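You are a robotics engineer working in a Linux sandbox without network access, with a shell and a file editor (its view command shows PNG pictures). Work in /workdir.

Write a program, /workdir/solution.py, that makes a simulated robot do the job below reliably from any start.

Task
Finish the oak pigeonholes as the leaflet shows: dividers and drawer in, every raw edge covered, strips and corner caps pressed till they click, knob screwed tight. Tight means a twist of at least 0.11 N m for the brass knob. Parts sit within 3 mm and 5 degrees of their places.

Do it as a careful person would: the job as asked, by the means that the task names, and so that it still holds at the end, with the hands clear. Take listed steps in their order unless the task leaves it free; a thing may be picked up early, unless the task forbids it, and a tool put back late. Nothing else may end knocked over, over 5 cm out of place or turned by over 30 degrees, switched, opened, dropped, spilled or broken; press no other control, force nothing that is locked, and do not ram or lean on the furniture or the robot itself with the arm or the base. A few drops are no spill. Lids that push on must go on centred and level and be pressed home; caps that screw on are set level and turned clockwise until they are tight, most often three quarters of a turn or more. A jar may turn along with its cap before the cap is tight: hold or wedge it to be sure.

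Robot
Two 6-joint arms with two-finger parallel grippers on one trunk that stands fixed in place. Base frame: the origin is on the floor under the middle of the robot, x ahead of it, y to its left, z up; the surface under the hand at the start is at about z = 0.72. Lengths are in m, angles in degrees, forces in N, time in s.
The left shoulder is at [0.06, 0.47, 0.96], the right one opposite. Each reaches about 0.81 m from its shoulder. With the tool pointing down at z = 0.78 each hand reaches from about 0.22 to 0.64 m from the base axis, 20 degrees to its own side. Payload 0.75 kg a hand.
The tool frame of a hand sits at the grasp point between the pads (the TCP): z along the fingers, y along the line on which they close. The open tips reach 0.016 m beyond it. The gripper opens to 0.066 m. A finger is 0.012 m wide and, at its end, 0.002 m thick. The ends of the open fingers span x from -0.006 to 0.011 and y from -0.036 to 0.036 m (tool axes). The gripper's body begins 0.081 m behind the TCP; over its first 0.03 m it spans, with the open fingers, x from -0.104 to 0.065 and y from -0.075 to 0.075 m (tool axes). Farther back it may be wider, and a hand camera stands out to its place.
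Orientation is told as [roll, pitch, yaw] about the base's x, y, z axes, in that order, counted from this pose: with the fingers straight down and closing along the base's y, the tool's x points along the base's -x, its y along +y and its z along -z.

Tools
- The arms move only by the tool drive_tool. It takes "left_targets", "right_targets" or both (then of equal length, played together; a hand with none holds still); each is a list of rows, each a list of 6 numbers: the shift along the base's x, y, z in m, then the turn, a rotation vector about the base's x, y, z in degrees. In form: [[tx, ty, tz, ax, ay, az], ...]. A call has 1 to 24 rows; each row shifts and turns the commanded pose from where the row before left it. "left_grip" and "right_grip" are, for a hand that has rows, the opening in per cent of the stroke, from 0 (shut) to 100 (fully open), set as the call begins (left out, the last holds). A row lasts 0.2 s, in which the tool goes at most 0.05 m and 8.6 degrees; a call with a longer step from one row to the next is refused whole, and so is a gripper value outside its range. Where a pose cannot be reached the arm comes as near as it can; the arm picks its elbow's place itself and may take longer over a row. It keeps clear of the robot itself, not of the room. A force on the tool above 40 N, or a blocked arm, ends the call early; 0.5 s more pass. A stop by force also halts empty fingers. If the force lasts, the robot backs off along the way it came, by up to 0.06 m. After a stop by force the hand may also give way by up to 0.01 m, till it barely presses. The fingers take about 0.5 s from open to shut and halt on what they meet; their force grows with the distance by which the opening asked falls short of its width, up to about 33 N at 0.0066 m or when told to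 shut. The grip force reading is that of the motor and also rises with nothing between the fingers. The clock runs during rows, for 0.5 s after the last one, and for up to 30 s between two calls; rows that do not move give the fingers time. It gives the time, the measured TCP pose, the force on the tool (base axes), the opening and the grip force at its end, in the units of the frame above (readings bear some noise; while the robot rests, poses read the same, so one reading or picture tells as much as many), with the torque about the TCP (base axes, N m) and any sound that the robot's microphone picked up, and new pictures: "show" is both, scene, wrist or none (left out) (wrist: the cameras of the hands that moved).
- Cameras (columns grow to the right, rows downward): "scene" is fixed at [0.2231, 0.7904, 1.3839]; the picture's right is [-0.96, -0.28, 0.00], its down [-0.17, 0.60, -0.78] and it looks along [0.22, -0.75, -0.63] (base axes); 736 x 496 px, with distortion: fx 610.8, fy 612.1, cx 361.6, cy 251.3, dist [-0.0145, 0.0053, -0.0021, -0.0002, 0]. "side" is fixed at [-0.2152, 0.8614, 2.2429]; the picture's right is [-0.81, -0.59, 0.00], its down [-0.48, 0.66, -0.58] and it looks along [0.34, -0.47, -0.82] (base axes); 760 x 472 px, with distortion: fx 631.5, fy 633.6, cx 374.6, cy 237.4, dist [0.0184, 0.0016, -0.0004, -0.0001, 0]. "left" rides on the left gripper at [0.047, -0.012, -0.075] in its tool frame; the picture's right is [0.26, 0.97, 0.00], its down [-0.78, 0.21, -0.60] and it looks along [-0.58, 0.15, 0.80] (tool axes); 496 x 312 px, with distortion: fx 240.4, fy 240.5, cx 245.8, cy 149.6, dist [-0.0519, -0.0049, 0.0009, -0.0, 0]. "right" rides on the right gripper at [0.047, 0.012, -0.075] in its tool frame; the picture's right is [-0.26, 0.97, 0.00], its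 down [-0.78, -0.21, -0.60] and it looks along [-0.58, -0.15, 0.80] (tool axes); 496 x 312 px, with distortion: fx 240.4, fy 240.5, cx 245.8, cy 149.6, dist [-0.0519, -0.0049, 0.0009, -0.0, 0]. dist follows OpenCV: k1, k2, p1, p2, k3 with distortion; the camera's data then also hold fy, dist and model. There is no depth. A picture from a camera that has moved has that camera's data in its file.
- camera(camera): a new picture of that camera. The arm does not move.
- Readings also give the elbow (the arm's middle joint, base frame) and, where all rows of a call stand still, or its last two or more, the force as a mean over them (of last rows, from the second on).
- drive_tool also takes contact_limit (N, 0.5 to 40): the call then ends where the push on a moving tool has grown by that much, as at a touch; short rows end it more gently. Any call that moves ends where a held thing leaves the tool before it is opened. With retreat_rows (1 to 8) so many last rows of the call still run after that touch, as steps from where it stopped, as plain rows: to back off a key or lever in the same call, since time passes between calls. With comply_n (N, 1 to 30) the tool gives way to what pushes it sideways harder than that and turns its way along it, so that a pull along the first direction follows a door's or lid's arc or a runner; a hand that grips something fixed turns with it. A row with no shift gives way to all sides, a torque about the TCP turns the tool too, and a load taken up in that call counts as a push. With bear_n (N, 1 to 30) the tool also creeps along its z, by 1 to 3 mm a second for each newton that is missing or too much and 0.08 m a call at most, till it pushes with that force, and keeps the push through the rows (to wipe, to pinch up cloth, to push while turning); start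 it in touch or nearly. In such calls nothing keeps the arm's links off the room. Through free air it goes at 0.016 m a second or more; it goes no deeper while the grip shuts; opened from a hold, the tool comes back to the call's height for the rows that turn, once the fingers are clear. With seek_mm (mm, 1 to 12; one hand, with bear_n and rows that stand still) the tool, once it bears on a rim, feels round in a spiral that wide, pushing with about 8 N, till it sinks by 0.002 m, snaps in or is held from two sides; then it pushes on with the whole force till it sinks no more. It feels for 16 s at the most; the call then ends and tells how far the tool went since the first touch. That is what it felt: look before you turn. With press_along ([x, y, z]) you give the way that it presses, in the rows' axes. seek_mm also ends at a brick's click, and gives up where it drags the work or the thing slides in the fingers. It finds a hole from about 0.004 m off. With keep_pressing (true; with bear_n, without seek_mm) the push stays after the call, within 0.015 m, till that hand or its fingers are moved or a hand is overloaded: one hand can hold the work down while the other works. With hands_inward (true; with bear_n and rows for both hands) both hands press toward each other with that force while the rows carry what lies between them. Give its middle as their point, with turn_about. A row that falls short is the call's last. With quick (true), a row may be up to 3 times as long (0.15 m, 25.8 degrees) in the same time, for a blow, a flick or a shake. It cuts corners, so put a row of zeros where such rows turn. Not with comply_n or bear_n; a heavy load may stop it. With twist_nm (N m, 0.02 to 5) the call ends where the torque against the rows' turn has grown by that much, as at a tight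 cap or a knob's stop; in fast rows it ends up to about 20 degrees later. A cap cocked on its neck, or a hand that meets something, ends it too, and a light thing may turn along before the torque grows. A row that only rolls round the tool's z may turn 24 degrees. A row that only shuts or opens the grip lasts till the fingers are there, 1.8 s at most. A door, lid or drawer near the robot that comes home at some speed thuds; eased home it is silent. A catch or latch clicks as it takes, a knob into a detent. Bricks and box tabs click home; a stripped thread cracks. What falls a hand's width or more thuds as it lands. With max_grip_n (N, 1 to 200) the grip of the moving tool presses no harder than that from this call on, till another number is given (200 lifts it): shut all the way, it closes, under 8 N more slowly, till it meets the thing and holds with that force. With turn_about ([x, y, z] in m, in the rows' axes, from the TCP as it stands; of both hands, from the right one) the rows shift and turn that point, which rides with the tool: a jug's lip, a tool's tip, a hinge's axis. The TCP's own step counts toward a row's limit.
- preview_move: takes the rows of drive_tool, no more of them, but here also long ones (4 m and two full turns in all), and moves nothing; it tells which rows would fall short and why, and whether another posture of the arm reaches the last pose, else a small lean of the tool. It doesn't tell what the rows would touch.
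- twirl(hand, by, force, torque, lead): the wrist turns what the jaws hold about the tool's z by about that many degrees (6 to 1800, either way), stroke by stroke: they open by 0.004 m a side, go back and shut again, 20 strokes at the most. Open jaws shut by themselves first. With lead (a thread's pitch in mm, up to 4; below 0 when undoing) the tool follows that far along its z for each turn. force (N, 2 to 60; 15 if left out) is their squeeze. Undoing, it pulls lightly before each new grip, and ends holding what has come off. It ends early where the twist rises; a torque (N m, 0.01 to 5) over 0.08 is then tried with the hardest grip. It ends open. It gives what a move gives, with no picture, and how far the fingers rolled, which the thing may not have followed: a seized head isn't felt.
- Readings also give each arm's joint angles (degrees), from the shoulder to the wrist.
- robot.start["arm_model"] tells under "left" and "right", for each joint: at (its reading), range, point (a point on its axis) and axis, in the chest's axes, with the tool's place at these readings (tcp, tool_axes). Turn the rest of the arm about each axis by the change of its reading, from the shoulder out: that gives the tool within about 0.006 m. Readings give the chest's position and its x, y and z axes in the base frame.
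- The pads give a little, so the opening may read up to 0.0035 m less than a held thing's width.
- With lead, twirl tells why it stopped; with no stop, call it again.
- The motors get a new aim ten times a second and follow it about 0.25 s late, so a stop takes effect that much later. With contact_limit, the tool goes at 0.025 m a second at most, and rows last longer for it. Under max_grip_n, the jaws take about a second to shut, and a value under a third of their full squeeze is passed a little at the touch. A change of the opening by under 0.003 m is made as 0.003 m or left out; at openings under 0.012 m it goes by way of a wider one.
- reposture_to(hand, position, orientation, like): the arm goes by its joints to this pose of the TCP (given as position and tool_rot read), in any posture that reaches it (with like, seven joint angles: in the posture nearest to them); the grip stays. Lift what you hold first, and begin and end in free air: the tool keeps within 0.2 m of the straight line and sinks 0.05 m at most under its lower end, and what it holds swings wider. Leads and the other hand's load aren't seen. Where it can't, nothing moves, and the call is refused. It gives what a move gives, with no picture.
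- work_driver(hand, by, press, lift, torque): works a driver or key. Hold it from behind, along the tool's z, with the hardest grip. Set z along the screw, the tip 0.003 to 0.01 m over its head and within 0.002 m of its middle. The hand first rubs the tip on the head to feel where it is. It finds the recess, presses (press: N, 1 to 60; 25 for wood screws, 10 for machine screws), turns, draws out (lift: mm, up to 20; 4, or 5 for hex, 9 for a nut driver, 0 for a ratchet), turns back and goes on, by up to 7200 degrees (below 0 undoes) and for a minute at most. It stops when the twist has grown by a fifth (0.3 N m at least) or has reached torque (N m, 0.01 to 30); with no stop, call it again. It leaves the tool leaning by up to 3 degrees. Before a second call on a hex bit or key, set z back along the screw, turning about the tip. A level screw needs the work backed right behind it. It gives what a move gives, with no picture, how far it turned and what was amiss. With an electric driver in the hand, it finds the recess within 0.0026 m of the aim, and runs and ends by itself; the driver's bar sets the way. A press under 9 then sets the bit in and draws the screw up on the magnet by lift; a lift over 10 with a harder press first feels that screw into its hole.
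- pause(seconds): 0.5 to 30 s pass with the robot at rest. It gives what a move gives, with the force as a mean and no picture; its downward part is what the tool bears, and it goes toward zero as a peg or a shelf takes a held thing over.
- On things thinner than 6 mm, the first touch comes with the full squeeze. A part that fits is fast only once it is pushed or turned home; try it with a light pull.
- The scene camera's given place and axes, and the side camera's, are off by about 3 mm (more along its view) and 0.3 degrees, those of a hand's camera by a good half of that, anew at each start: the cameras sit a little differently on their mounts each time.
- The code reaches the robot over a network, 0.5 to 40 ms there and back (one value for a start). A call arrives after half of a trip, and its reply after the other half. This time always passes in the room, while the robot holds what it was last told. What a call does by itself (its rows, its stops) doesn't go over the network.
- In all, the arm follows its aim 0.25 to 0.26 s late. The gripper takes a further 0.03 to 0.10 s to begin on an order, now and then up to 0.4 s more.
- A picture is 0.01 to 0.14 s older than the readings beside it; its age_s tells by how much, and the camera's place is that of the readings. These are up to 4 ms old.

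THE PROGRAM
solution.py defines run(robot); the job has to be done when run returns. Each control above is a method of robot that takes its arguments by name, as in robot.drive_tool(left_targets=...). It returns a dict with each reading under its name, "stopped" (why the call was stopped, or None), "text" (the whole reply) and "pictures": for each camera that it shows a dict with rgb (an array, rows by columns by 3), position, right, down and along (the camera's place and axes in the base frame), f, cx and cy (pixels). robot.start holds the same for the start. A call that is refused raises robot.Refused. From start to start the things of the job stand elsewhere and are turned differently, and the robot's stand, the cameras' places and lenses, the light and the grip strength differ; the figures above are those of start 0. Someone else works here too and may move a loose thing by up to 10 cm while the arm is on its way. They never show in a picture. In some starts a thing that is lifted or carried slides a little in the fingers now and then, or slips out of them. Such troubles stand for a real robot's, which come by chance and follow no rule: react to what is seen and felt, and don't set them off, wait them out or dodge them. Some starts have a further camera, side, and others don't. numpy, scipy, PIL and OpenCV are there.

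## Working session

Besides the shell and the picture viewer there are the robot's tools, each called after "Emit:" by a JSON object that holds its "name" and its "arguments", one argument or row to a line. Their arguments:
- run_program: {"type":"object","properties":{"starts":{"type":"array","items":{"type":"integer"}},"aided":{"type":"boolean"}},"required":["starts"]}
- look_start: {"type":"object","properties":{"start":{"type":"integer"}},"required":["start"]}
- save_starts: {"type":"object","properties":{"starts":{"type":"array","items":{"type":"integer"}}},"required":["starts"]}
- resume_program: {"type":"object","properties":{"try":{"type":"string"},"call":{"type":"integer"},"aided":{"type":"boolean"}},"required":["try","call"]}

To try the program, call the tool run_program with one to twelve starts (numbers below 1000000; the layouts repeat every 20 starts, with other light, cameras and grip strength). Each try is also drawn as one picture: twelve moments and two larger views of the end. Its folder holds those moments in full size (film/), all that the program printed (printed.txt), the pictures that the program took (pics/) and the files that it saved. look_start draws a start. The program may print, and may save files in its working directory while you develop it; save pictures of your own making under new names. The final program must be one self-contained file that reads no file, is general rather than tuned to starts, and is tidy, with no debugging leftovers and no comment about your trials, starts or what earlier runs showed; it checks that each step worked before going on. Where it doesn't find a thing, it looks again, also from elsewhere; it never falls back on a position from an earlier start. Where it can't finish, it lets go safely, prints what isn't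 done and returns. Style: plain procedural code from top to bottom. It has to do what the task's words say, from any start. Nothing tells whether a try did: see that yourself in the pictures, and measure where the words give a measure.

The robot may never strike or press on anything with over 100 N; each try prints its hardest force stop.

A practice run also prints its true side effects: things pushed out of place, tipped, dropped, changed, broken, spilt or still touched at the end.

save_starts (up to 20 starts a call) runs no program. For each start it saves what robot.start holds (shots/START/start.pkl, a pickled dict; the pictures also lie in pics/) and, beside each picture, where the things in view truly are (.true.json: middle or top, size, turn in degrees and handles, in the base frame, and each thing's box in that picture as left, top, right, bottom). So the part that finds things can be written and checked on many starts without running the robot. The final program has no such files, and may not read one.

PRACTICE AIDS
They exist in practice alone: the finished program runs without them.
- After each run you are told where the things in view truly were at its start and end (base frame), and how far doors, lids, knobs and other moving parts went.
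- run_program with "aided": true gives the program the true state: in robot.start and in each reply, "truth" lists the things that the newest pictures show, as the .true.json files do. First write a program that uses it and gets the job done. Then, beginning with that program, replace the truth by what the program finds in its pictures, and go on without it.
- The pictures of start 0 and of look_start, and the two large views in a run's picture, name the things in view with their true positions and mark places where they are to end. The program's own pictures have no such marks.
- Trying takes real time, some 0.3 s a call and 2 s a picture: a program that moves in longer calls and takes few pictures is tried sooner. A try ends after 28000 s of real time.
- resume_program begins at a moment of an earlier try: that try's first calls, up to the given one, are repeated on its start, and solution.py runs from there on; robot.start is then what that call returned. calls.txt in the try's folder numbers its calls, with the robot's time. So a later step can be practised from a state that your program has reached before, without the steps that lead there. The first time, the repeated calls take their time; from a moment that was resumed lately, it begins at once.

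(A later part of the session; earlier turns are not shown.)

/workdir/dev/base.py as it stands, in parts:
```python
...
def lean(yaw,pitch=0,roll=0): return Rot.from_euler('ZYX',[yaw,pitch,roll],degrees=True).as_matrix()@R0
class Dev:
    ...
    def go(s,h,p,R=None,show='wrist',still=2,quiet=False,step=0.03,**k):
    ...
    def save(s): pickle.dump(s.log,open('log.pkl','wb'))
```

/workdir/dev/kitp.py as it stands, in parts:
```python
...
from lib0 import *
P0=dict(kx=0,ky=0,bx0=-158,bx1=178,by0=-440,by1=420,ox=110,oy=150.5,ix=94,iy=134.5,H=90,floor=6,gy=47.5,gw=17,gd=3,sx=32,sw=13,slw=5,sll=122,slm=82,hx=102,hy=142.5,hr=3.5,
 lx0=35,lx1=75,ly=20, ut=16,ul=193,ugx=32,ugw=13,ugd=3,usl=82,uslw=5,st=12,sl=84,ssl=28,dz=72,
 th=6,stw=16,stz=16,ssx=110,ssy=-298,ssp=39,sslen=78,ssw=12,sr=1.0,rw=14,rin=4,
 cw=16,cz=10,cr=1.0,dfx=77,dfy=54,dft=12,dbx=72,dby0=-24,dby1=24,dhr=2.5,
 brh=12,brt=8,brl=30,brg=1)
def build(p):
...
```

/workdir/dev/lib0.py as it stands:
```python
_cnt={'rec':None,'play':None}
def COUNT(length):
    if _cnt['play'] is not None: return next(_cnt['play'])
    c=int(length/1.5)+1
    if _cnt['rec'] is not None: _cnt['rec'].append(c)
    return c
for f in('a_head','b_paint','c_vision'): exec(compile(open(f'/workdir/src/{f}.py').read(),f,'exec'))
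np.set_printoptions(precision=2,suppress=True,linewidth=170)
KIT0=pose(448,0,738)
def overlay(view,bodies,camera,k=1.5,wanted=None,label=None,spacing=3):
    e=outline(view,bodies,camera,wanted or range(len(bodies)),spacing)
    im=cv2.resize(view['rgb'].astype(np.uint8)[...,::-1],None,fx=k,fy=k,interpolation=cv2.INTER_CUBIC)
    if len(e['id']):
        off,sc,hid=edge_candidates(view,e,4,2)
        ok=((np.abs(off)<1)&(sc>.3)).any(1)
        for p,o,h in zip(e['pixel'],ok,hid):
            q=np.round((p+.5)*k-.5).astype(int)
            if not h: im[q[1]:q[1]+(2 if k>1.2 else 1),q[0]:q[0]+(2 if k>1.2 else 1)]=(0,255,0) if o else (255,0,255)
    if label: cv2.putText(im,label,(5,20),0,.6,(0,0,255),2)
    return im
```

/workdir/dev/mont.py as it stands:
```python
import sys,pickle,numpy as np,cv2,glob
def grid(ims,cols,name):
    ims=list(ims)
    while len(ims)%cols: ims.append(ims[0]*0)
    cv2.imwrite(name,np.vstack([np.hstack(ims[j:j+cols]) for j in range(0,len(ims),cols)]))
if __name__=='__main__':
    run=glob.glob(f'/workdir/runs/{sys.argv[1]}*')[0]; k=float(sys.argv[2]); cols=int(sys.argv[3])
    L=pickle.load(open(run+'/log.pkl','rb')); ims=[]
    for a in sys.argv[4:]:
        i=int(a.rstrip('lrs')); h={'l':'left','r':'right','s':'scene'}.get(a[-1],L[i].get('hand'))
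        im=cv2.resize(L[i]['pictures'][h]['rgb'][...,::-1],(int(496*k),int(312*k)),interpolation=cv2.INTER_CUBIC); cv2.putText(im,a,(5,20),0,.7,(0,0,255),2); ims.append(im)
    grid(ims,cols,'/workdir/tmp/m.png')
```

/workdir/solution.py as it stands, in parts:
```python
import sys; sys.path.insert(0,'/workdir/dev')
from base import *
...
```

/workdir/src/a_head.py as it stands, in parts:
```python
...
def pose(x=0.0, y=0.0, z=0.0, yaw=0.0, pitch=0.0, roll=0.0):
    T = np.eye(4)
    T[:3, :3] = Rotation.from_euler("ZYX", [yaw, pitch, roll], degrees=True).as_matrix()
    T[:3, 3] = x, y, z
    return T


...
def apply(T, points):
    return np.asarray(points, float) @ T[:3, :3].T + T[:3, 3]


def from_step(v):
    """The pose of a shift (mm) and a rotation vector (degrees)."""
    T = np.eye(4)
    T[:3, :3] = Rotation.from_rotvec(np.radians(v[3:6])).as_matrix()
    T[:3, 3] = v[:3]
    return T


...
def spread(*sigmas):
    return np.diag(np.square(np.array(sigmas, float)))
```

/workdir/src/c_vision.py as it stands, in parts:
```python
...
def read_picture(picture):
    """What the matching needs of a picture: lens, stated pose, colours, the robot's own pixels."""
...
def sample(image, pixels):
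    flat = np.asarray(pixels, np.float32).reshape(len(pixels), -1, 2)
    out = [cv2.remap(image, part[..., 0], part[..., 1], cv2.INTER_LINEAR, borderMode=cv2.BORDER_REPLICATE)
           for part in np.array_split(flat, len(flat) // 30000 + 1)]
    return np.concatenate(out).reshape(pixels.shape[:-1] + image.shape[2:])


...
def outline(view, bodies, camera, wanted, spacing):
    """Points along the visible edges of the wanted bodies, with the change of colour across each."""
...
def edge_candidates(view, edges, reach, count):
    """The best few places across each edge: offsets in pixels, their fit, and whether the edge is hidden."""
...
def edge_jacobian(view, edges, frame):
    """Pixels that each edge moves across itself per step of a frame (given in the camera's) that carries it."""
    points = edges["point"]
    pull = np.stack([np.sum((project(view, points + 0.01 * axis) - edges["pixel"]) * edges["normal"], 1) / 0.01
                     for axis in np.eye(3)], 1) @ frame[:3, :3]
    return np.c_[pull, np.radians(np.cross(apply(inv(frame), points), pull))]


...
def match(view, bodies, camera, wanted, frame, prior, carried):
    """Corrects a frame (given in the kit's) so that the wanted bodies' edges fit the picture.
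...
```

View /workdir/tmp/m.png

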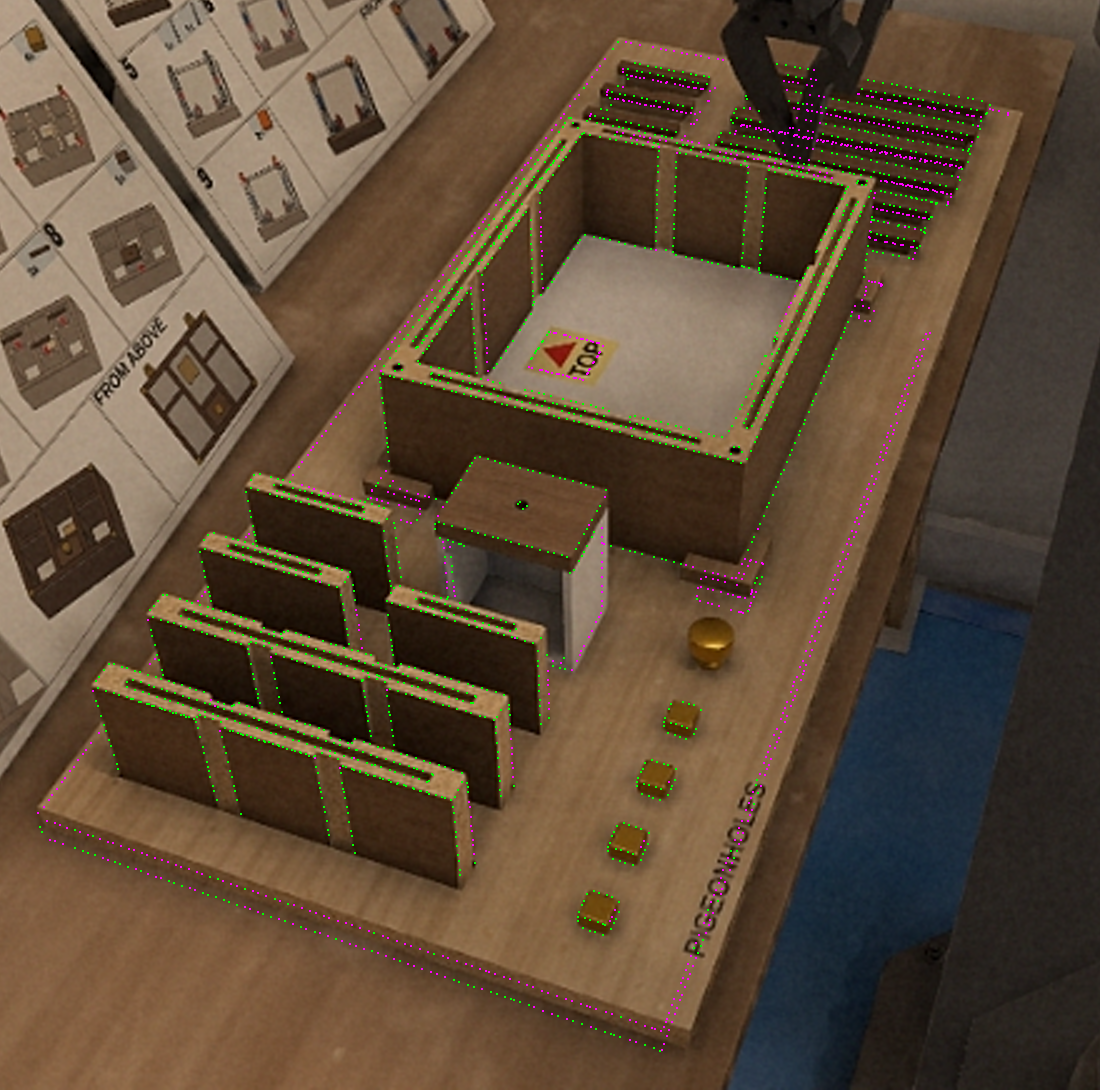

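```bash
cd /workdir; sed -i 's/kx=0,ky=0,bx0=-158,bx1=178,by0=-440,by1=420,/kx=5,ky=-15,bx0=-168,bx1=172,by0=-438,by1=412,/; s/ssx=110/ssx=112/' dev/kitp.py; cat > tmp/a.py <<'E'
import sys; sys.path.insert(0,'dev')
from kitp import *; import pickle,time; from mont import grid
B=build(P0); ims=[]; out=[]
L=pickle.load(open('runs/003_start3/log.pkl','rb'))
TOOL=np.diag([-1.,1,-1,1])
for i,r in enumerate(L):
    h=r.get('hand')
    if h not in r['pictures']: continue
    v=read_picture(r['pictures'][h]); cam=inv(KIT0)@v['stated']
    tool=inv(KIT0)@pose(*np.array(r[h+'_position'])*1000,*r[h+'_tool_rot'][::-1])@TOOL
    t=time.time()
    st,info,sh,n=match(v,B,cam,list(range(len(B))),tool,spread(7,7,7,3,3,3),'camera')
    cam=tool@from_step(st)@inv(tool)@cam
    print(i,h,tool[:3,3].round(),tool[:3,:3]@st[:3],tool[:3,:3]@st[3:],round(sh,2),n,round(time.time()-t,2))
    ims.append(overlay(v,B,cam,1,label=str(i))); out.append((r['pictures'][h],cam,f'3.{i}',sh))
pickle.dump(out,open('tmp/cams.pkl','wb'))
grid(ims[:12],3,'tmp/m1.png');grid(ims[12:24],3,'tmp/m2.png');grid(ims[24:36],3,'tmp/m3.png')
E
python3 tmp/a.py
```

```text
2 right [-118. -297.  244.] [ 3.44 -3.53  0.  ] [ 0.51  1.93 -1.1 ] 0.57 434 0.33
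3 right [ -89. -298.  149.] [ 3.14 -1.79  0.65] [ 0.39  1.78 -1.37] 0.54 557 0.35
4 right [-148. -322.   88.] [ 6.69 -6.7  -0.59] [-0.42  0.92 -2.55] 0.46 430 0.27
5 right [-162. -320.   49.] [ 6.92 -4.98 -0.62] [-0.42  1.51 -2.33] 0.45 392 0.24
6 right [ -52. -359.  117.] [ 3.4  -1.54 -0.93] [ 0.58  1.67 -1.72] 0.41 371 0.21
7 right [  66. -335.   65.] [ 0.16 -1.59 -0.32] [ 0.56  1.56 -1.64] 0.49 353 0.17
8 right [  88. -334.   49.] [ 0.37 -1.36  0.36] [ 0.4   1.59 -1.06] 0.45 330 0.19
9 right [  48. -357.   98.] [ 0.15  1.74 -0.5 ] [ 1.1   1.69 -1.61] 0.45 805 0.41
10 right [  53. -437.   59.] [1.88 3.06 3.  ] [ 1.78  1.49 -1.22] 0.37 584 0.51
11 right [ -90. -436.   56.] [3.26 4.79 2.44] [ 1.91  1.43 -1.45] 0.47 661 0.5
12 right [  -9. -241.  185.] [0.74 0.31 0.71] [ 0.74  2.04 -1.34] 0.8 823 0.39
13 right [  -9. -141.  184.] [ 1.26 -0.74  1.43] [ 0.56  2.13 -1.2 ] 0.8 957 0.42
14 right [ -97. -121.  126.] [ 1.41 -1.24  2.14] [ 0.17  2.1  -1.55] 0.81 676 0.36
15 right [  50. -141.  131.] [ 0.82 -0.57  1.09] [ 0.63  2.04 -1.19] 0.72 850 0.45
16 right [-68. -41. 121.] [ 1.95 -1.4   2.29] [ 0.21  2.09 -1.29] 0.79 653 0.34
17 right [-67. -42. 198.] [ 3.98 -3.43  2.36] [-0.    1.9  -1.08] 0.69 886 0.49
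18 right [-85.  -1. 212.] [ 5.18 -5.88  2.67] [-0.4   1.81 -0.95] 0.67 1035 0.5
19 right [-118.  -51.  124.] [ 4.57 -4.64  2.25] [-0.41  1.85 -1.45] 0.72 1009 0.55
20 right [-100. -142.  118.] [ 3.98 -4.2   1.11] [-0.22  1.83 -1.61] 0.63 1091 0.48
21 right [ -11. -142.  123.] [ 3.67 -3.83  1.04] [ 0.03  1.9  -1.47] 0.57 861 0.38
22 right [  69. -142.  121.] [ 3.42 -3.72  0.89] [ 0.21  1.84 -1.22] 0.56 649 0.3
23 right [ 20. -47. 108.] [ 5.77 -6.38  0.55] [ 0.    1.57 -2.13] 0.6 527 0.33
24 right [-68. -96. 204.] [ 2.83 -7.37  1.66] [-0.39  2.22 -1.3 ] 0.71 916 0.33
25 right [-146. -396.  317.] [ 3.79 -2.6  -0.82] [ 0.94  1.83 -0.9 ] 0.6 314 0.24
26 left [-121.  304.  243.] [ 0.31 -3.05  1.45] [-1.24  0.11  0.98] 0.89 553 0.26
27 left [-50. 328. 146.] [ 0.81 -3.21  0.38] [-1.03 -0.1   1.29] 0.76 547 0.25
28 left [ 48. 375. 111.] [ 0.94 -1.82 -0.1 ] [-0.93 -0.19  1.24] 0.73 438 0.18
29 left [ 49. 326. 111.] [ 0.76 -2.29 -0.2 ] [-1.08 -0.19  1.19] 0.77 623 0.22
30 left [ 48. 417. 116.] [-1.18 -1.8  -3.58] [-1.84 -0.56  1.56] 0.67 799 0.4
31 left [ 45. 334. 152.] [-0.58 -0.6   0.18] [-1.14 -0.16  1.11] 0.87 1016 0.46
32 left [-120.  332.  122.] [-0.32 -2.42  0.54] [-1.13  0.02  1.32] 0.75 566 0.32
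33 left [-11. 184. 180.] [-0.78 -1.53  0.64] [-1.44  0.41  0.97] 0.75 747 0.43
34 left [-100.  123.  127.] [-1.82 -2.89  1.49] [-1.36  0.63  1.2 ] 0.83 749 0.43
35 left [ 47. 142. 129.] [-1.64 -1.14  0.5 ] [-1.35  0.26  0.96] 0.75 805 0.5
36 left [-71.  45. 118.] [-2.26 -2.46  1.15] [-1.49  0.64  1.07] 0.78 699 0.42
37 left [-69.  44. 195.] [-1.68 -2.46  1.88] [-1.42  0.64  0.8 ] 0.69 872 0.5
38 left [-88.   3. 208.] [-1.17 -2.33  2.03] [-1.38  0.69  0.72] 0.77 1135 0.52
39 left [-119.   53.  120.] [-1.01 -4.04  1.56] [-1.33  0.64  1.06] 0.72 979 0.5
40 left [-102.  143.  115.] [-0.46 -4.25  0.9 ] [-1.31  0.4   1.21] 0.74 872 0.43
41 left [-14. 144. 120.] [-0.12 -3.55  0.42] [-1.31  0.25  1.1 ] 0.64 717 0.39
42 left [ 67. 143. 117.] [-0.81 -2.53  0.55] [-1.36  0.14  0.86] 0.62 528 0.3
43 left [ 49. 103. 102.] [-1.24 -1.6  -0.38] [-1.41  0.22  0.92] 0.62 546 0.32
44 left [-151.  199.  130.] [ 0.72 -3.69 -0.82] [-1.14  0.06  1.17] 0.74 712 0.34
45 left [-150.  209.   52.] [ 1.71 -3.85 -4.58] [-1.09 -1.31  1.46] 0.56 215 0.22
46 left [-152.  300.   33.] [ 3.51 -3.68 -4.17] [-0.4  -0.82  1.69] 0.55 226 0.15
47 left [-153.  417.  262.] [ 0.65 -3.72  3.11] [-0.8  -0.06  1.01] 0.78 268 0.19
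```

```bash
cd /workdir; cat > dev/ba.py <<'E'
import sys; sys.path.insert(0,'/workdir/dev')
import lib0
from kitp import *; import pickle,time
def ba(p,views,cams,free,iters=3,reach=4,build=build,sig=3.0,wanted=None):
    p=dict(p); bias=0
    for it in range(iters):
        lib0._cnt['play']=None; lib0._cnt['rec']=rec=[]; B=build(p); lib0._cnt['rec']=None
        D=[]
        for k in free:
            lib0._cnt['play']=iter(rec); B2=build(dict(p,**{k:p[k]+.01}))
            D.append(np.concatenate([apply(b2[1],b2[0]['points'])-apply(b[1],b[0]['points']) for b,b2 in zip(B,B2)]).astype(np.float32)/.01)
        lib0._cnt['play']=None
        D=np.array(D); base=np.r_[0,np.cumsum([len(b[0]['points']) for b in B])]
        H=np.eye(len(free)+1)/sig**2; g=np.zeros(len(free)+1); per=[]; cols={}; res=[]
        for v,cam in zip(views,cams):
            e=outline(v,B,cam,wanted or range(len(B)),3)
            off,sc,hid=edge_candidates(v,e,reach,2)
            j=np.argmax(sc*np.exp(-.5*(off/(reach/2))**2),1); o=off[np.arange(len(j)),j]; s=sc[np.arange(len(j)),j]
            lum=np.log((COLOURS[e['after']]+12)/(COLOURS[e['before']]+12))@COLOUR_AXES.T
            w=s*(s>.3)/(1+(o/(reach/6))**2)**2*(np.linalg.norm(lum,axis=1)>.3)
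            Jc=-edge_jacobian(v,e,np.eye(4)); pull=-Jc[:,:3]@cam[:3,:3].T
            Jp=np.c_[np.einsum('knd,nd->nk',D[:,base[e['body']]+e['id']],pull),np.tanh(lum[:,0]*2)]
            A=(Jc.T*w)@Jc+np.diag([.01]*3+[.1]*3); C=(Jp.T*w)@Jc; Ai=np.linalg.inv(A); gc=Jc.T@(w*o)
            H+=(Jp.T*w)@Jp-C@Ai@C.T; g+=Jp.T@(w*o)-C@Ai@gc; per.append((Ai,C,gc)); res.append((np.sum(w*o*o),w.sum()))
            ok=(s>.3)&(np.abs(o)<1)
            for side,key in((-2.5,'before'),(2.5,'after')):
                c=sample(v['rgb'],(e['pixel']+side*e['normal'])[:,None])[:,0]
                for m in set(e[key][ok]): cols.setdefault(m,[]).append(c[ok&(e[key]==m)])
        d=np.linalg.solve(H,g); sd=np.sqrt(np.diag(np.linalg.inv(H)))
        for i,(Ai,C,gc) in enumerate(per): cams[i]=cams[i]@from_step(Ai@(gc-C.T@d))
        for k,x in zip(free,d): p[k]=float(p[k]+x)
        r=np.sum(res,0); print('rms',np.sqrt(r[0]/r[1]),r[1],'bias',d[-1])
    print(' '.join(f'{k}={p[k]:.2f}({s:.2f})' for k,s in zip(free,sd)))
    return p,cams,{int(m):np.median(np.concatenate(c),0).round().tolist() for m,c in sorted(cols.items())}
E
cat > tmp/a.py <<'E'
import sys; sys.path.insert(0,'dev')
from ba import *; from mont import grid
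C=pickle.load(open('tmp/cams.pkl','rb'))
views=[read_picture(c[0]) for c in C]; cams=[c[1] for c in C]
B=build(P0)
for i in (0,2,3,9,10,11,15,16,18):
    s=pickle.load(open(f'shots/{i}/start.pkl','rb'))
    v=read_picture(s['pictures']['scene']); cam=inv(KIT0)@v['stated']
    st,info,sh,n=match(v,B,cam,list(range(1,len(B))),cam,spread(3,3,4,.3,.3,.3),'camera')
    views.append(v);cams.append(cam@from_step(st))
free=[k for k in P0 if k not in('sr','cr','dz')]
p,cams,col=ba(P0,views,cams,free,4,9)
p,cams,col=ba(p,views,cams,free,3,6)
p,cams,col=ba(p,views,cams,free,3,4)
print(col)
pickle.dump((p,cams),open('tmp/ba.pkl','wb'))
B=build(p)
grid([overlay(views[i],B,cams[i],1.5,label=C[i][2]) for i in(2,6,7,12,27,38)],2,'tmp/m.png')
E
time python3 tmp/a.py
```

```text
rms 0.38353212457965924 39958.95213530978 bias -0.07720054258008488
rms 0.36497084395879015 42127.783062262264 bias -0.07385217542666589
rms 0.32893958338882556 43442.46216802904 bias -0.07051022176854786
rms 0.31596402583157934 44008.33085682511 bias -0.06787807081614511
kx=5.04(0.04) ky=-15.01(0.03) bx0=-169.76(0.07) bx1=176.34(3.00) by0=-438.09(3.00) by1=415.04(0.08) ox=109.93(0.03) oy=150.28(0.03) ix=94.16(0.03) iy=134.53(0.03) H=90.00(0.04) floor=6.12(0.06) gy=47.47(0.04) gw=16.53(0.08) gd=2.89(0.04) sx=31.99(0.03) sw=12.94(0.07) slw=4.98(0.02) sll=122.60(0.10) slm=82.21(0.10) hx=102.04(0.08) hy=142.42(0.07) hr=3.36(0.05) lx0=25.18(0.08) lx1=75.19(0.07) ly=24.93(0.05) ut=15.88(0.05) ul=192.64(0.13) ugx=32.01(0.04) ugw=13.15(0.08) ugd=2.93(0.05) usl=82.13(0.15) uslw=4.92(0.04) st=12.01(0.06) sl=83.69(0.07) ssl=27.55(0.12) th=6.59(0.07) stw=15.72(0.03) stz=15.85(0.07) ssx=114.47(0.10) ssy=-297.81(0.06) ssp=39.13(0.04) sslen=78.03(0.17) ssw=11.85(0.06) rw=10.41(0.13) rin=3.27(0.15) cw=15.48(0.07) cz=10.16(0.09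) dfx=77.05(0.10) dfy=54.27(0.08) dft=12.10(0.06) dbx=76.80(0.11) dby0=-26.91(0.08) dby1=25.41(0.21) dhr=3.28(0.15) brh=11.93(0.21) brt=11.34(0.11) brl=40.09(0.30) brg=1.47(0.10)
rms 0.22997112845481296 42605.76595389002 bias -0.07278802246575874
rms 0.22203935686452791 42903.93590370789 bias -0.07196861125988006
rms 0.21746814021945324 43093.99227514751 bias -0.0709474774733304
kx=5.05(0.04) ky=-15.04(0.03) bx0=-169.81(0.07) bx1=176.93(3.00) by0=-438.11(3.00) by1=415.02(0.08) ox=109.91(0.03) oy=150.28(0.03) ix=94.14(0.03) iy=134.54(0.03) H=90.04(0.05) floor=6.13(0.06) gy=47.49(0.05) gw=16.65(0.08) gd=2.90(0.04) sx=32.00(0.04) sw=12.97(0.07) slw=5.00(0.02) sll=122.63(0.12) slm=82.20(0.10) hx=102.02(0.08) hy=142.44(0.07) hr=3.37(0.05) lx0=25.18(0.08) lx1=75.19(0.07) ly=24.95(0.05) ut=15.87(0.05) ul=192.67(0.14) ugx=32.01(0.04) ugw=13.17(0.08) ugd=2.93(0.05) usl=82.14(0.15) uslw=4.93(0.04) st=12.00(0.06) sl=83.69(0.07) ssl=27.56(0.13) th=7.35(0.07) stw=15.72(0.03) stz=15.89(0.07) ssx=114.98(0.09) ssy=-297.91(0.06) ssp=39.08(0.04) sslen=77.87(0.15) ssw=11.70(0.06) rw=10.06(0.14) rin=2.94(0.18) cw=15.51(0.07) cz=10.19(0.10) dfx=77.02(0.10) dfy=54.29(0.08) dft=12.11(0.07) dbx=76.73(0.11) dby0=-26.92(0.09) dby1=26.39(0.18) dhr=3.27(0.15) brh=11.93(0.19) brt=11.30(0.10) brl=41.43(0.12) brg=1.49(0.09)
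rms 0.17785211399914744 40403.20798350389 bias -0.0707579934075659
rms 0.17712411202906936 40439.2023684512 bias -0.0706257089623665
rms 0.17668515686803338 40453.327262189945 bias -0.07097611456926718
kx=5.04(0.04) ky=-15.04(0.03) bx0=-169.85(0.07) bx1=176.93(3.00) by0=-438.11(3.00) by1=415.00(0.08) ox=109.90(0.03) oy=150.28(0.03) ix=94.12(0.03) iy=134.54(0.03) H=90.05(0.05) floor=6.13(0.07) gy=47.49(0.05) gw=16.74(0.09) gd=2.91(0.04) sx=32.00(0.04) sw=12.98(0.08) slw=5.01(0.02) sll=122.65(0.12) slm=82.20(0.10) hx=102.00(0.08) hy=142.44(0.08) hr=3.38(0.05) lx0=25.19(0.08) lx1=75.19(0.08) ly=24.96(0.05) ut=15.86(0.05) ul=192.67(0.15) ugx=32.02(0.05) ugw=13.18(0.09) ugd=2.94(0.05) usl=82.16(0.16) uslw=4.94(0.04) st=12.00(0.06) sl=83.67(0.08) ssl=27.57(0.13) th=7.59(0.07) stw=15.71(0.03) stz=15.88(0.07) ssx=115.03(0.09) ssy=-297.93(0.06) ssp=39.08(0.04) sslen=77.88(0.15) ssw=11.68(0.06) rw=10.00(0.15) rin=2.75(0.21) cw=15.52(0.08) cz=10.21(0.10) dfx=77.03(0.11) dfy=54.29(0.08) dft=12.12(0.07) dbx=76.68(0.12) dby0=-26.93(0.09) dby1=26.75(0.15) dhr=3.27(0.15) brh=11.93(0.20) brt=11.30(0.11) brl=41.42(0.13) brg=1.50(0.10)
{0: [133.0, 114.0, 90.0], 2: [124.0, 89.0, 59.0], 3: [131.0, 98.0, 66.0], 4: [101.0, 70.0, 43.0], 5: [117.0, 83.0, 54.0], 6: [46.0, 30.0, 16.0], 7: [68.0, 44.0, 26.0], 8: [181.0, 139.0, 93.0], 9: [112.0, 80.0, 50.0], 10: [115.0, 81.0, 49.0], 11: [38.0, 22.0, 10.0], 12: [184.0, 160.0, 137.0], 13: [209.0, 171.0, 102.0], 14: [105.0, 67.0, 42.0], 15: [54.0, 32.0, 15.0], 16: [139.0, 92.0, 24.0], 17: [103.0, 60.0, 10.0], 18: [127.0, 88.0, 58.0], 19: [135.0, 112.0, 93.0], 20: [74.0, 62.0, 50.0]}
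real	1m19.676s
user	2m11.551s
sys	0m0.308s
```

View /workdir/tmp/m.png

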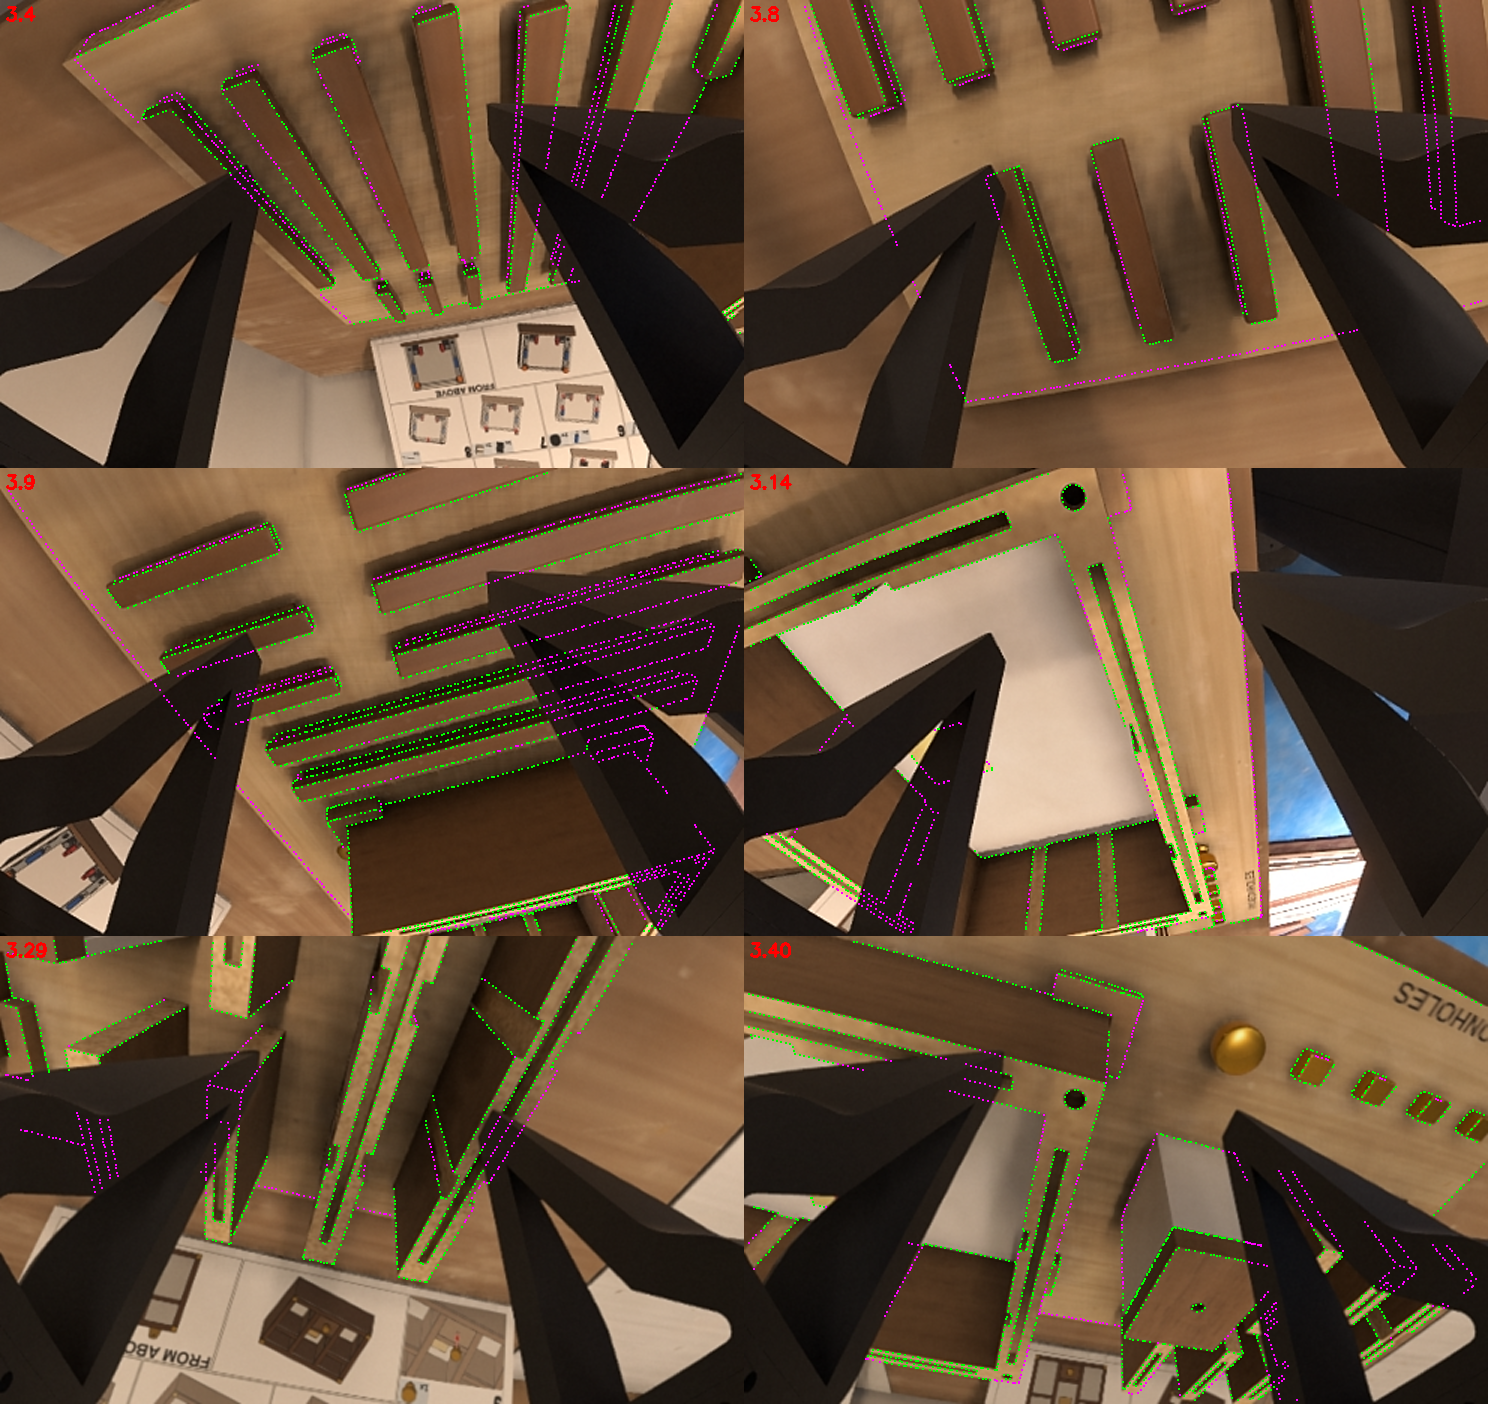

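```bash
cd /workdir
cat > src/d_kin.py <<'E'

# ---------------------------------------------------------------- the arms' joints

JOINTS = [0, 1, 3, 4, 5, 6]
DOWN = np.diag([-1.0, 1.0, -1.0, 1.0])


def arm_geometry(start, hand):
    model = start["arm_model"][hand]
    chest = np.array(start["chest position"])
    tool = np.eye(4)
    tool[:3, :3] = Rotation.from_matrix(np.array(model["tool_axes"]).T).as_matrix()
    tool[:3, 3] = (model["tcp"] + chest) * 1000
    axes = np.array(model["axis"])[JOINTS]
    return {"at": np.array(model["at"])[JOINTS], "range": np.array(model["range"])[JOINTS], "tool": tool,
            "points": (np.array(model["point"])[JOINTS] + chest) * 1000,
            "axes": axes / np.linalg.norm(axes, axis=1, keepdims=True)}


def forward(geometry, joints):
    """The tool's pose, its motion (mm, degrees; base axes) per degree of each joint, and the joints' places."""
    turns = Rotation.from_rotvec(geometry["axes"] * np.radians(joints - geometry["at"])[:, None]).as_matrix()
    T, axes, points = np.eye(4), [], []
    for turn, axis, point in zip(turns, geometry["axes"], geometry["points"]):
        axes.append(T[:3, :3] @ axis)
        points.append(apply(T, point))
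        link = np.eye(4)
        link[:3, :3], link[:3, 3] = turn, point - turn @ point
        T = T @ link
    T, axes, points = T @ geometry["tool"], np.array(axes), np.array(points)
    return T, np.r_[np.radians(np.cross(axes, T[:3, 3] - points)).T, axes.T], points


def gap(target, T):
    """The shift and turn, in the parent's axes, from the pose T to the target."""
    turn = Rotation.from_matrix(target[:3, :3] @ T[:3, :3].T).as_rotvec()
    return np.r_[target[:3, 3] - T[:3, 3], np.degrees(turn)]


def inverse(geometry, target, joints):
    """Joint angles for a pose, and by how much they miss it."""
    joints = np.array(joints, float)
    for _ in range(60):
        T, J, _ = forward(geometry, joints)
        miss = gap(target, T)
        if np.abs(miss).max() < 1e-3:
            break
        step = np.linalg.solve(J.T @ J + 1e-4 * np.eye(6), J.T @ miss)
        joints += step / max(1.0, np.abs(step).max() / 12)
        joints[2] = max(joints[2], 14.0)
    return joints, np.abs(miss).max()


def read_tool(reply, hand):
    return pose(*np.array(reply[hand + "_position"]) * 1000, *reply[hand + "_tool_rot"][::-1]) @ DOWN

E
sed -i "s/'c_vision')/'c_vision','d_kin')/" dev/lib0.py
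cat > tmp/a.py <<'E'
import sys; sys.path.insert(0,'dev')
from lib0 import *; import pickle
L=pickle.load(open('runs/003_start3/log.pkl','rb'))
for h in('right','left'):
    G=arm_geometry(L[0],h); qp=None
    for i,r in enumerate(L):
        if i and r['hand']!=h: continue
        q,_=inverse(G,read_tool(r,h),np.array(r[h+'_joint angles'])[JOINTS])
        C=np.eye(4);C[:3,3]=r['cmd'][h][0]*1000;C[:3,:3]=r['cmd'][h][1]
        qc,_=inverse(G,C,q); T,J,pts=forward(G,q)
        F=np.r_[np.array(r.get(h+'_mean force',r[h+'_force']))/1000,np.radians(r[h+'_ft_torque'])]
        tau=J.T@F*180/np.pi
        print(i,q.round(),''.join('+' if d>.5 else '-' if d<-.5 else '0' for d in (q-qp if qp is not None else q*0)),qc-q,tau); qp=q
E
python3 tmp/a.py
```

```text
0 [45. 23. 75.  0. 84. 44.] 000000 [0. 0. 0. 0. 0. 0.] [-0.17 -0.17 -0.3  -0.04 -0.12  0.04]
2 [ 29.   0. 105.   5.  83.  29.] --++-- [-0.29 -0.09  0.56 -0.31 -0.4  -0.58] [ 0.02  0.07 -1.24  0.1  -0.86  0.07]
3 [ 26.  14. 107.   7.  72.  23.] -+++-- [-0.25  1.08 -0.02 -0.32 -0.36 -0.36] [ 0.07 -0.18  0.08  0.1   0.23  0.08]
4 [ 41.  -1. 146. -36.  23.  73.] +-+--+ [ 0.16  1.59 -0.26 -1.28 -0.84  1.64] [-0.07  0.26 -0.76 -0.12 -0.31 -0.01]
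5 [ 38.   8. 144. -17.  20.  53.] -+-+-- [-0.14  2.28 -1.1  -1.32 -0.3   1.52] [0.14 0.17 1.14 0.11 0.46 0.03]
6 [ 18.  12. 117.   1.  51.  17.] -+-++- [ 0.03  1.29 -0.76 -0.98 -0.29  0.74] [0.07 0.06 1.21 0.05 0.68 0.05]
7 [16. 36. 88.  1. 56. 16.] -+-0+- [-0.11  1.12 -1.54 -0.99  0.45  0.54] [0.   0.37 1.51 0.02 0.9  0.03]
8 [14. 55. 56.  5. 89. 13.] -+-++- [-0.16  1.04 -1.69 -0.59  0.58 -0.09] [ 0.09  0.31  1.52 -0.07  1.25  0.05]
9 [ 14.  30.  91.   1.  62. -77.] 0-+--- [ 0.06 -1.4   1.53 -1.32 -2.74  0.83] [-0.13  0.08 -1.67 -0.   -1.17  0.08]
10 [  -5.   34.   96.   25.   56. -110.] -+++-- [-0.12 -0.16  1.71  0.08 -3.12 -0.59] [ 0.03 -0.77 -0.48  0.12 -0.04  0.02]
11 [  -7.   17.  130.   31.   43. -122.] --++-- [-0.11 -0.4   1.46  1.1  -3.6  -1.36] [-0.14  0.21 -1.12  0.17 -0.67  0.05]
12 [ 30.  21.  87.   2.  73. -61.] ++--++ [ 0.77 -0.59  1.49 -1.78 -2.46  1.73] [-0.11  0.24  1.34 -0.13  0.83 -0.08]
13 [ 40.  33.  69.   2.  80. -51.] ++-0++ [ 0.68 -0.6   1.33 -1.68 -2.09  1.5 ] [-0.15  0.65  1.84 -0.11  1.22 -0.06]
14 [ 50.  28.  89.   2.  65. -42.] +-+0-+ [ 0.85 -1.42  1.21 -1.69 -1.54  2.18] [-0.03  0.33 -1.52 -0.06 -1.19 -0.08]
15 [ 36.  46.  54.   2.  81. -54.] -+-0+- [ 0.53 -0.89  1.42 -1.71 -2.15  0.73] [-0.07  0.58  1.86  0.05  1.48  0.1 ]
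16 [ 53.  44.  60.   2.  78. -38.] +-+0-+ [ 0.64 -2.21  1.81 -1.6  -1.83  1.49] [ 0.11 -0.17 -1.64  0.03 -1.37 -0.09]
17 [53. 41. 51.  1. 90.  7.] 0---++ [ 0.52 -1.76  0.4  -0.85 -0.55  0.93] [ 0.06  1.06  0.49  0.04 -0.13 -0.02]
18 [57. 47. 38. -0. 96. 57.] ++--++ [ 0.21 -0.38  0.66  0.19 -0.39  0.63] [ 0.21  1.17  2.22  0.01  1.9  -0.09]
19 [57. 35. 76. -0. 70. 57.] 0-+0-0 [ 0.02 -1.02  0.14  0.2   0.04  0.16] [ 0.02  0.08 -1.77 -0.03 -1.43 -0.01]
20 [49. 25. 96. -0. 60. 49.] --+0-- [-0.21 -0.5  -0.14  0.21  0.12 -0.32] [ 0.18  0.16 -1.46  0.13 -1.04  0.04]
21 [41. 35. 77. -0. 68. 41.] -+-0+- [-0.23  0.68 -0.93  0.14  0.4  -0.19] [-0.08  0.16  1.47 -0.03  1.04  0.03]
22 [36. 50. 50.  0. 80. 36.] -+-0+- [-0.18  0.57 -1.22 -0.    0.65 -0.18] [0.   0.71 1.88 0.03 1.48 0.07]
23 [ 53.  45.  65. -23.  57.  62.] +-+--+ [-0.16 -1.44 -0.02  0.2   0.34  0.44] [ 0.59  0.2  -1.71 -0.04 -1.5  -0.03]
24 [ 50.  30.  70.  -1.  82. 109.] --++++ [-0.78 -1.85  1.55  1.23 -1.08 -0.18] [ 0.1  -0.15 -1.82 -0.06 -1.47 -0.08]
25 [ 17. -20. 112.   0.  88.  16.] --+++- [-0.37 -0.31  1.21 -0.39 -0.47 -0.26] [ 0.05 -0.18 -1.3   0.06 -0.75  0.07]
0 [40.  5. 86. -0. 90. 40.] 000000 [0. 0. 0. 0. 0. 0.] [ 0.09 -0.13 -0.21  0.06 -0.06  0.03]
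1 [ 12. -22. 113.   0.  88.  12.] --+0-- [-0.16  0.05  0.4  -0.29 -0.39 -0.16] [-0.02 -0.09 -1.13  0.   -0.71  0.06]
26 [ 29.  -1. 107.   5.  83.  28.] ++-+-+ [ 0.28  0.86 -0.86 -0.   -0.   -0.02] [ 0.09  0.3   1.28 -0.1   0.7  -0.05]
27 [ 23.  10. 112.   0.  57.  22.] -++--- [-0.14  1.01 -0.53 -0.48  0.12  0.03] [ 0.06 -0.55 -0.35  0.13  0.05  0.07]
28 [12. 27. 94.  1. 60. 12.] -+-0+- [ 0.05  0.94 -1.9  -0.62  0.87  0.16] [0.12 0.37 1.58 0.1  0.92 0.08]
29 [18. 29. 90.  1. 61. 18.] ++-0++ [ 0.12  0.82 -1.66 -0.54  0.68  0.48] [-0.02  0.32  1.67 -0.02  1.   -0.03]
30 [  6.  27.  93.   1.  63. -84.] --+++- [ 0.09 -1.43  0.97 -1.23 -2.03  0.49] [ 0.01  0.17 -1.49  0.06 -1.15  0.06]
31 [ 17.  26.  86.   1.  71. -73.] +0-0++ [ 0.62 -1.07 -0.3  -1.14 -1.45  0.93] [ 0.04  0.96  0.95 -0.08  0.25 -0.08]
32 [ 26.   4. 127.   1.  51. -64.] +-+0-+ [ 0.93 -0.57  0.71 -1.5  -1.8   1.7 ] [-0.07 -0.05 -1.42 -0.12 -0.84 -0.08]
33 [ 37.  27.  79.   1.  76. -53.] ++-0++ [ 0.73 -0.09 -0.26 -1.41 -1.14  0.8 ] [ 0.02  0.2   1.43 -0.02  0.96 -0.06]
34 [ 50.  27.  90.   1.  65. -41.] +0+0-+ [ 0.62 -0.69  0.08 -1.32 -0.93  1.1 ] [ 0.09  0.07 -1.31 -0.02 -0.92 -0.07]
35 [ 37.  46.  56.   1.  80. -53.] -+-0+- [ 0.3  -0.19 -0.31 -1.3  -1.04  0.15] [0.01 0.63 1.91 0.02 1.48 0.06]
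36 [ 53.  43.  62.   1.  76. -38.] +-+0-+ [ 0.53 -1.41 -0.22 -1.26 -0.56  0.83] [-0.15  0.49 -0.71 -0.12 -0.87 -0.07]
37 [53. 40. 53.  1. 88.  8.] 0---++ [ 0.41 -0.96 -1.63 -0.67  0.66  0.43] [-0.07  1.03  0.39 -0.04 -0.22 -0.03]
38 [57. 46. 41. -0. 94. 57.] ++--++ [ 0.09  0.97 -2.54  0.19  1.45  0.2 ] [-0.08  1.01  2.27 -0.    1.96 -0.02]
39 [57. 35. 77. -0. 69. 57.] 0-+0-0 [-0.01 -0.9  -0.82  0.22  0.66 -0.08] [-0.08 -0.02 -1.77 -0.04 -1.29 -0.01]
40 [49. 25. 96. -0. 60. 49.] --+0-- [-0.34 -0.52 -0.62  0.27  0.41 -0.57] [-0.1   0.   -1.66 -0.02 -1.09  0.03]
41 [41. 35. 78. -0. 68. 41.] -+-0+- [-0.35  0.78 -1.83  0.09  0.85 -0.49] [0.02 0.68 1.92 0.03 1.18 0.05]
42 [36. 49. 51.  0. 80. 36.] -+-0+- [-0.18  0.82 -2.52 -0.01  1.33 -0.37] [-0.08  0.65  1.91 -0.03  1.54  0.07]
43 [ 47.  44.  67. -24.  60.  63.] +-+--+ [ 5.21 -0.71 -2.28  1.15 -1.93  0.  ] [-6.1   0.22  3.01 -1.43  3.17 -0.11]
44 [ 49.  11. 115.  -0.  54.  49.] +-++-- [-0.56  0.05 -0.52  0.36  0.59 -0.77] [ 0.22  0.08 -1.35  0.13 -0.9   0.04]
45 [ 48.  20. 120.  -0.  39.  48.] -++0-- [-0.47  1.25 -0.76  0.29  0.35 -0.49] [ 0.15 -0.51 -0.45  0.02 -0.07 -0.  ]
46 [ 36.  17. 134.   0.  30.  35.] --++-- [-0.35  0.44 -0.63 -0.28  0.17 -0.01] [ 0.1   0.27 -1.01  0.05 -0.57  0.03]
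47 [ 12. -21. 123.   1.  79.  12.] ---0+- [-0.33  0.36 -0.38 -0.65 -0.56 -0.1 ] [ 0.1   0.57  0.67  0.15 -0.09  0.05]
```

```bash
cd /workdir; cat > solution.py <<'E'
import sys; sys.path.insert(0,'/workdir/dev')
from base import *
import lib0
from lib0 import arm_geometry,forward,inverse,JOINTS,read_tool
def run(robot):
    D=Dev(robot); go=D.go
    for h,s in(('left',1),('right',-1)):
        go(h,[0.50,s*0.30,1.20],lean(0,-60),show='none')
        for g in(100,80,60,40,25,18,0,100):
            r=go(h,D.cmd[h][0],still=3,**{h+'_grip':g}); print(g,r[h+'_grip_width'],r[h+'_grasp_force'])
        go(h,[0.35,s*0.30,1.0],lean(0),show='none')
    for h,p in(('left',[0.45,0.06,0.90]),('right',[0.45,-0.15,0.88])):
        r=go(h,p,lean(0),show='none')
        G=arm_geometry(robot.start,h)
        C=np.eye(4);C[:3,3]=np.array(p)*1000;C[:3,:3]=lean(0)
        q0,_=inverse(G,C,np.array(r[h+'_joint angles'])[JOINTS])
        for a in list(np.arange(0,1.6,.15))+list(np.arange(1.5,-1.6,-.15))+list(np.arange(-1.5,.1,.15)):
            T=forward(G,q0+a*np.array([1,-1,1,1,1,1]))[0]
            r=go(h,T[:3,3]/1000,T[:3,:3],show='none',still=0,quiet=True)
            q,_=inverse(G,read_tool(r,h),q0)
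            print(h[0],'%.2f'%a,(q-q0)*[1,-1,1,1,1,1],r[h+'_force'],r[h+'_ft_torque'])
        go(h,[0.35,np.sign(p[1])*0.30,1.0],lean(0),show='none')
    D.save()
E
```

```text
(no output)
```

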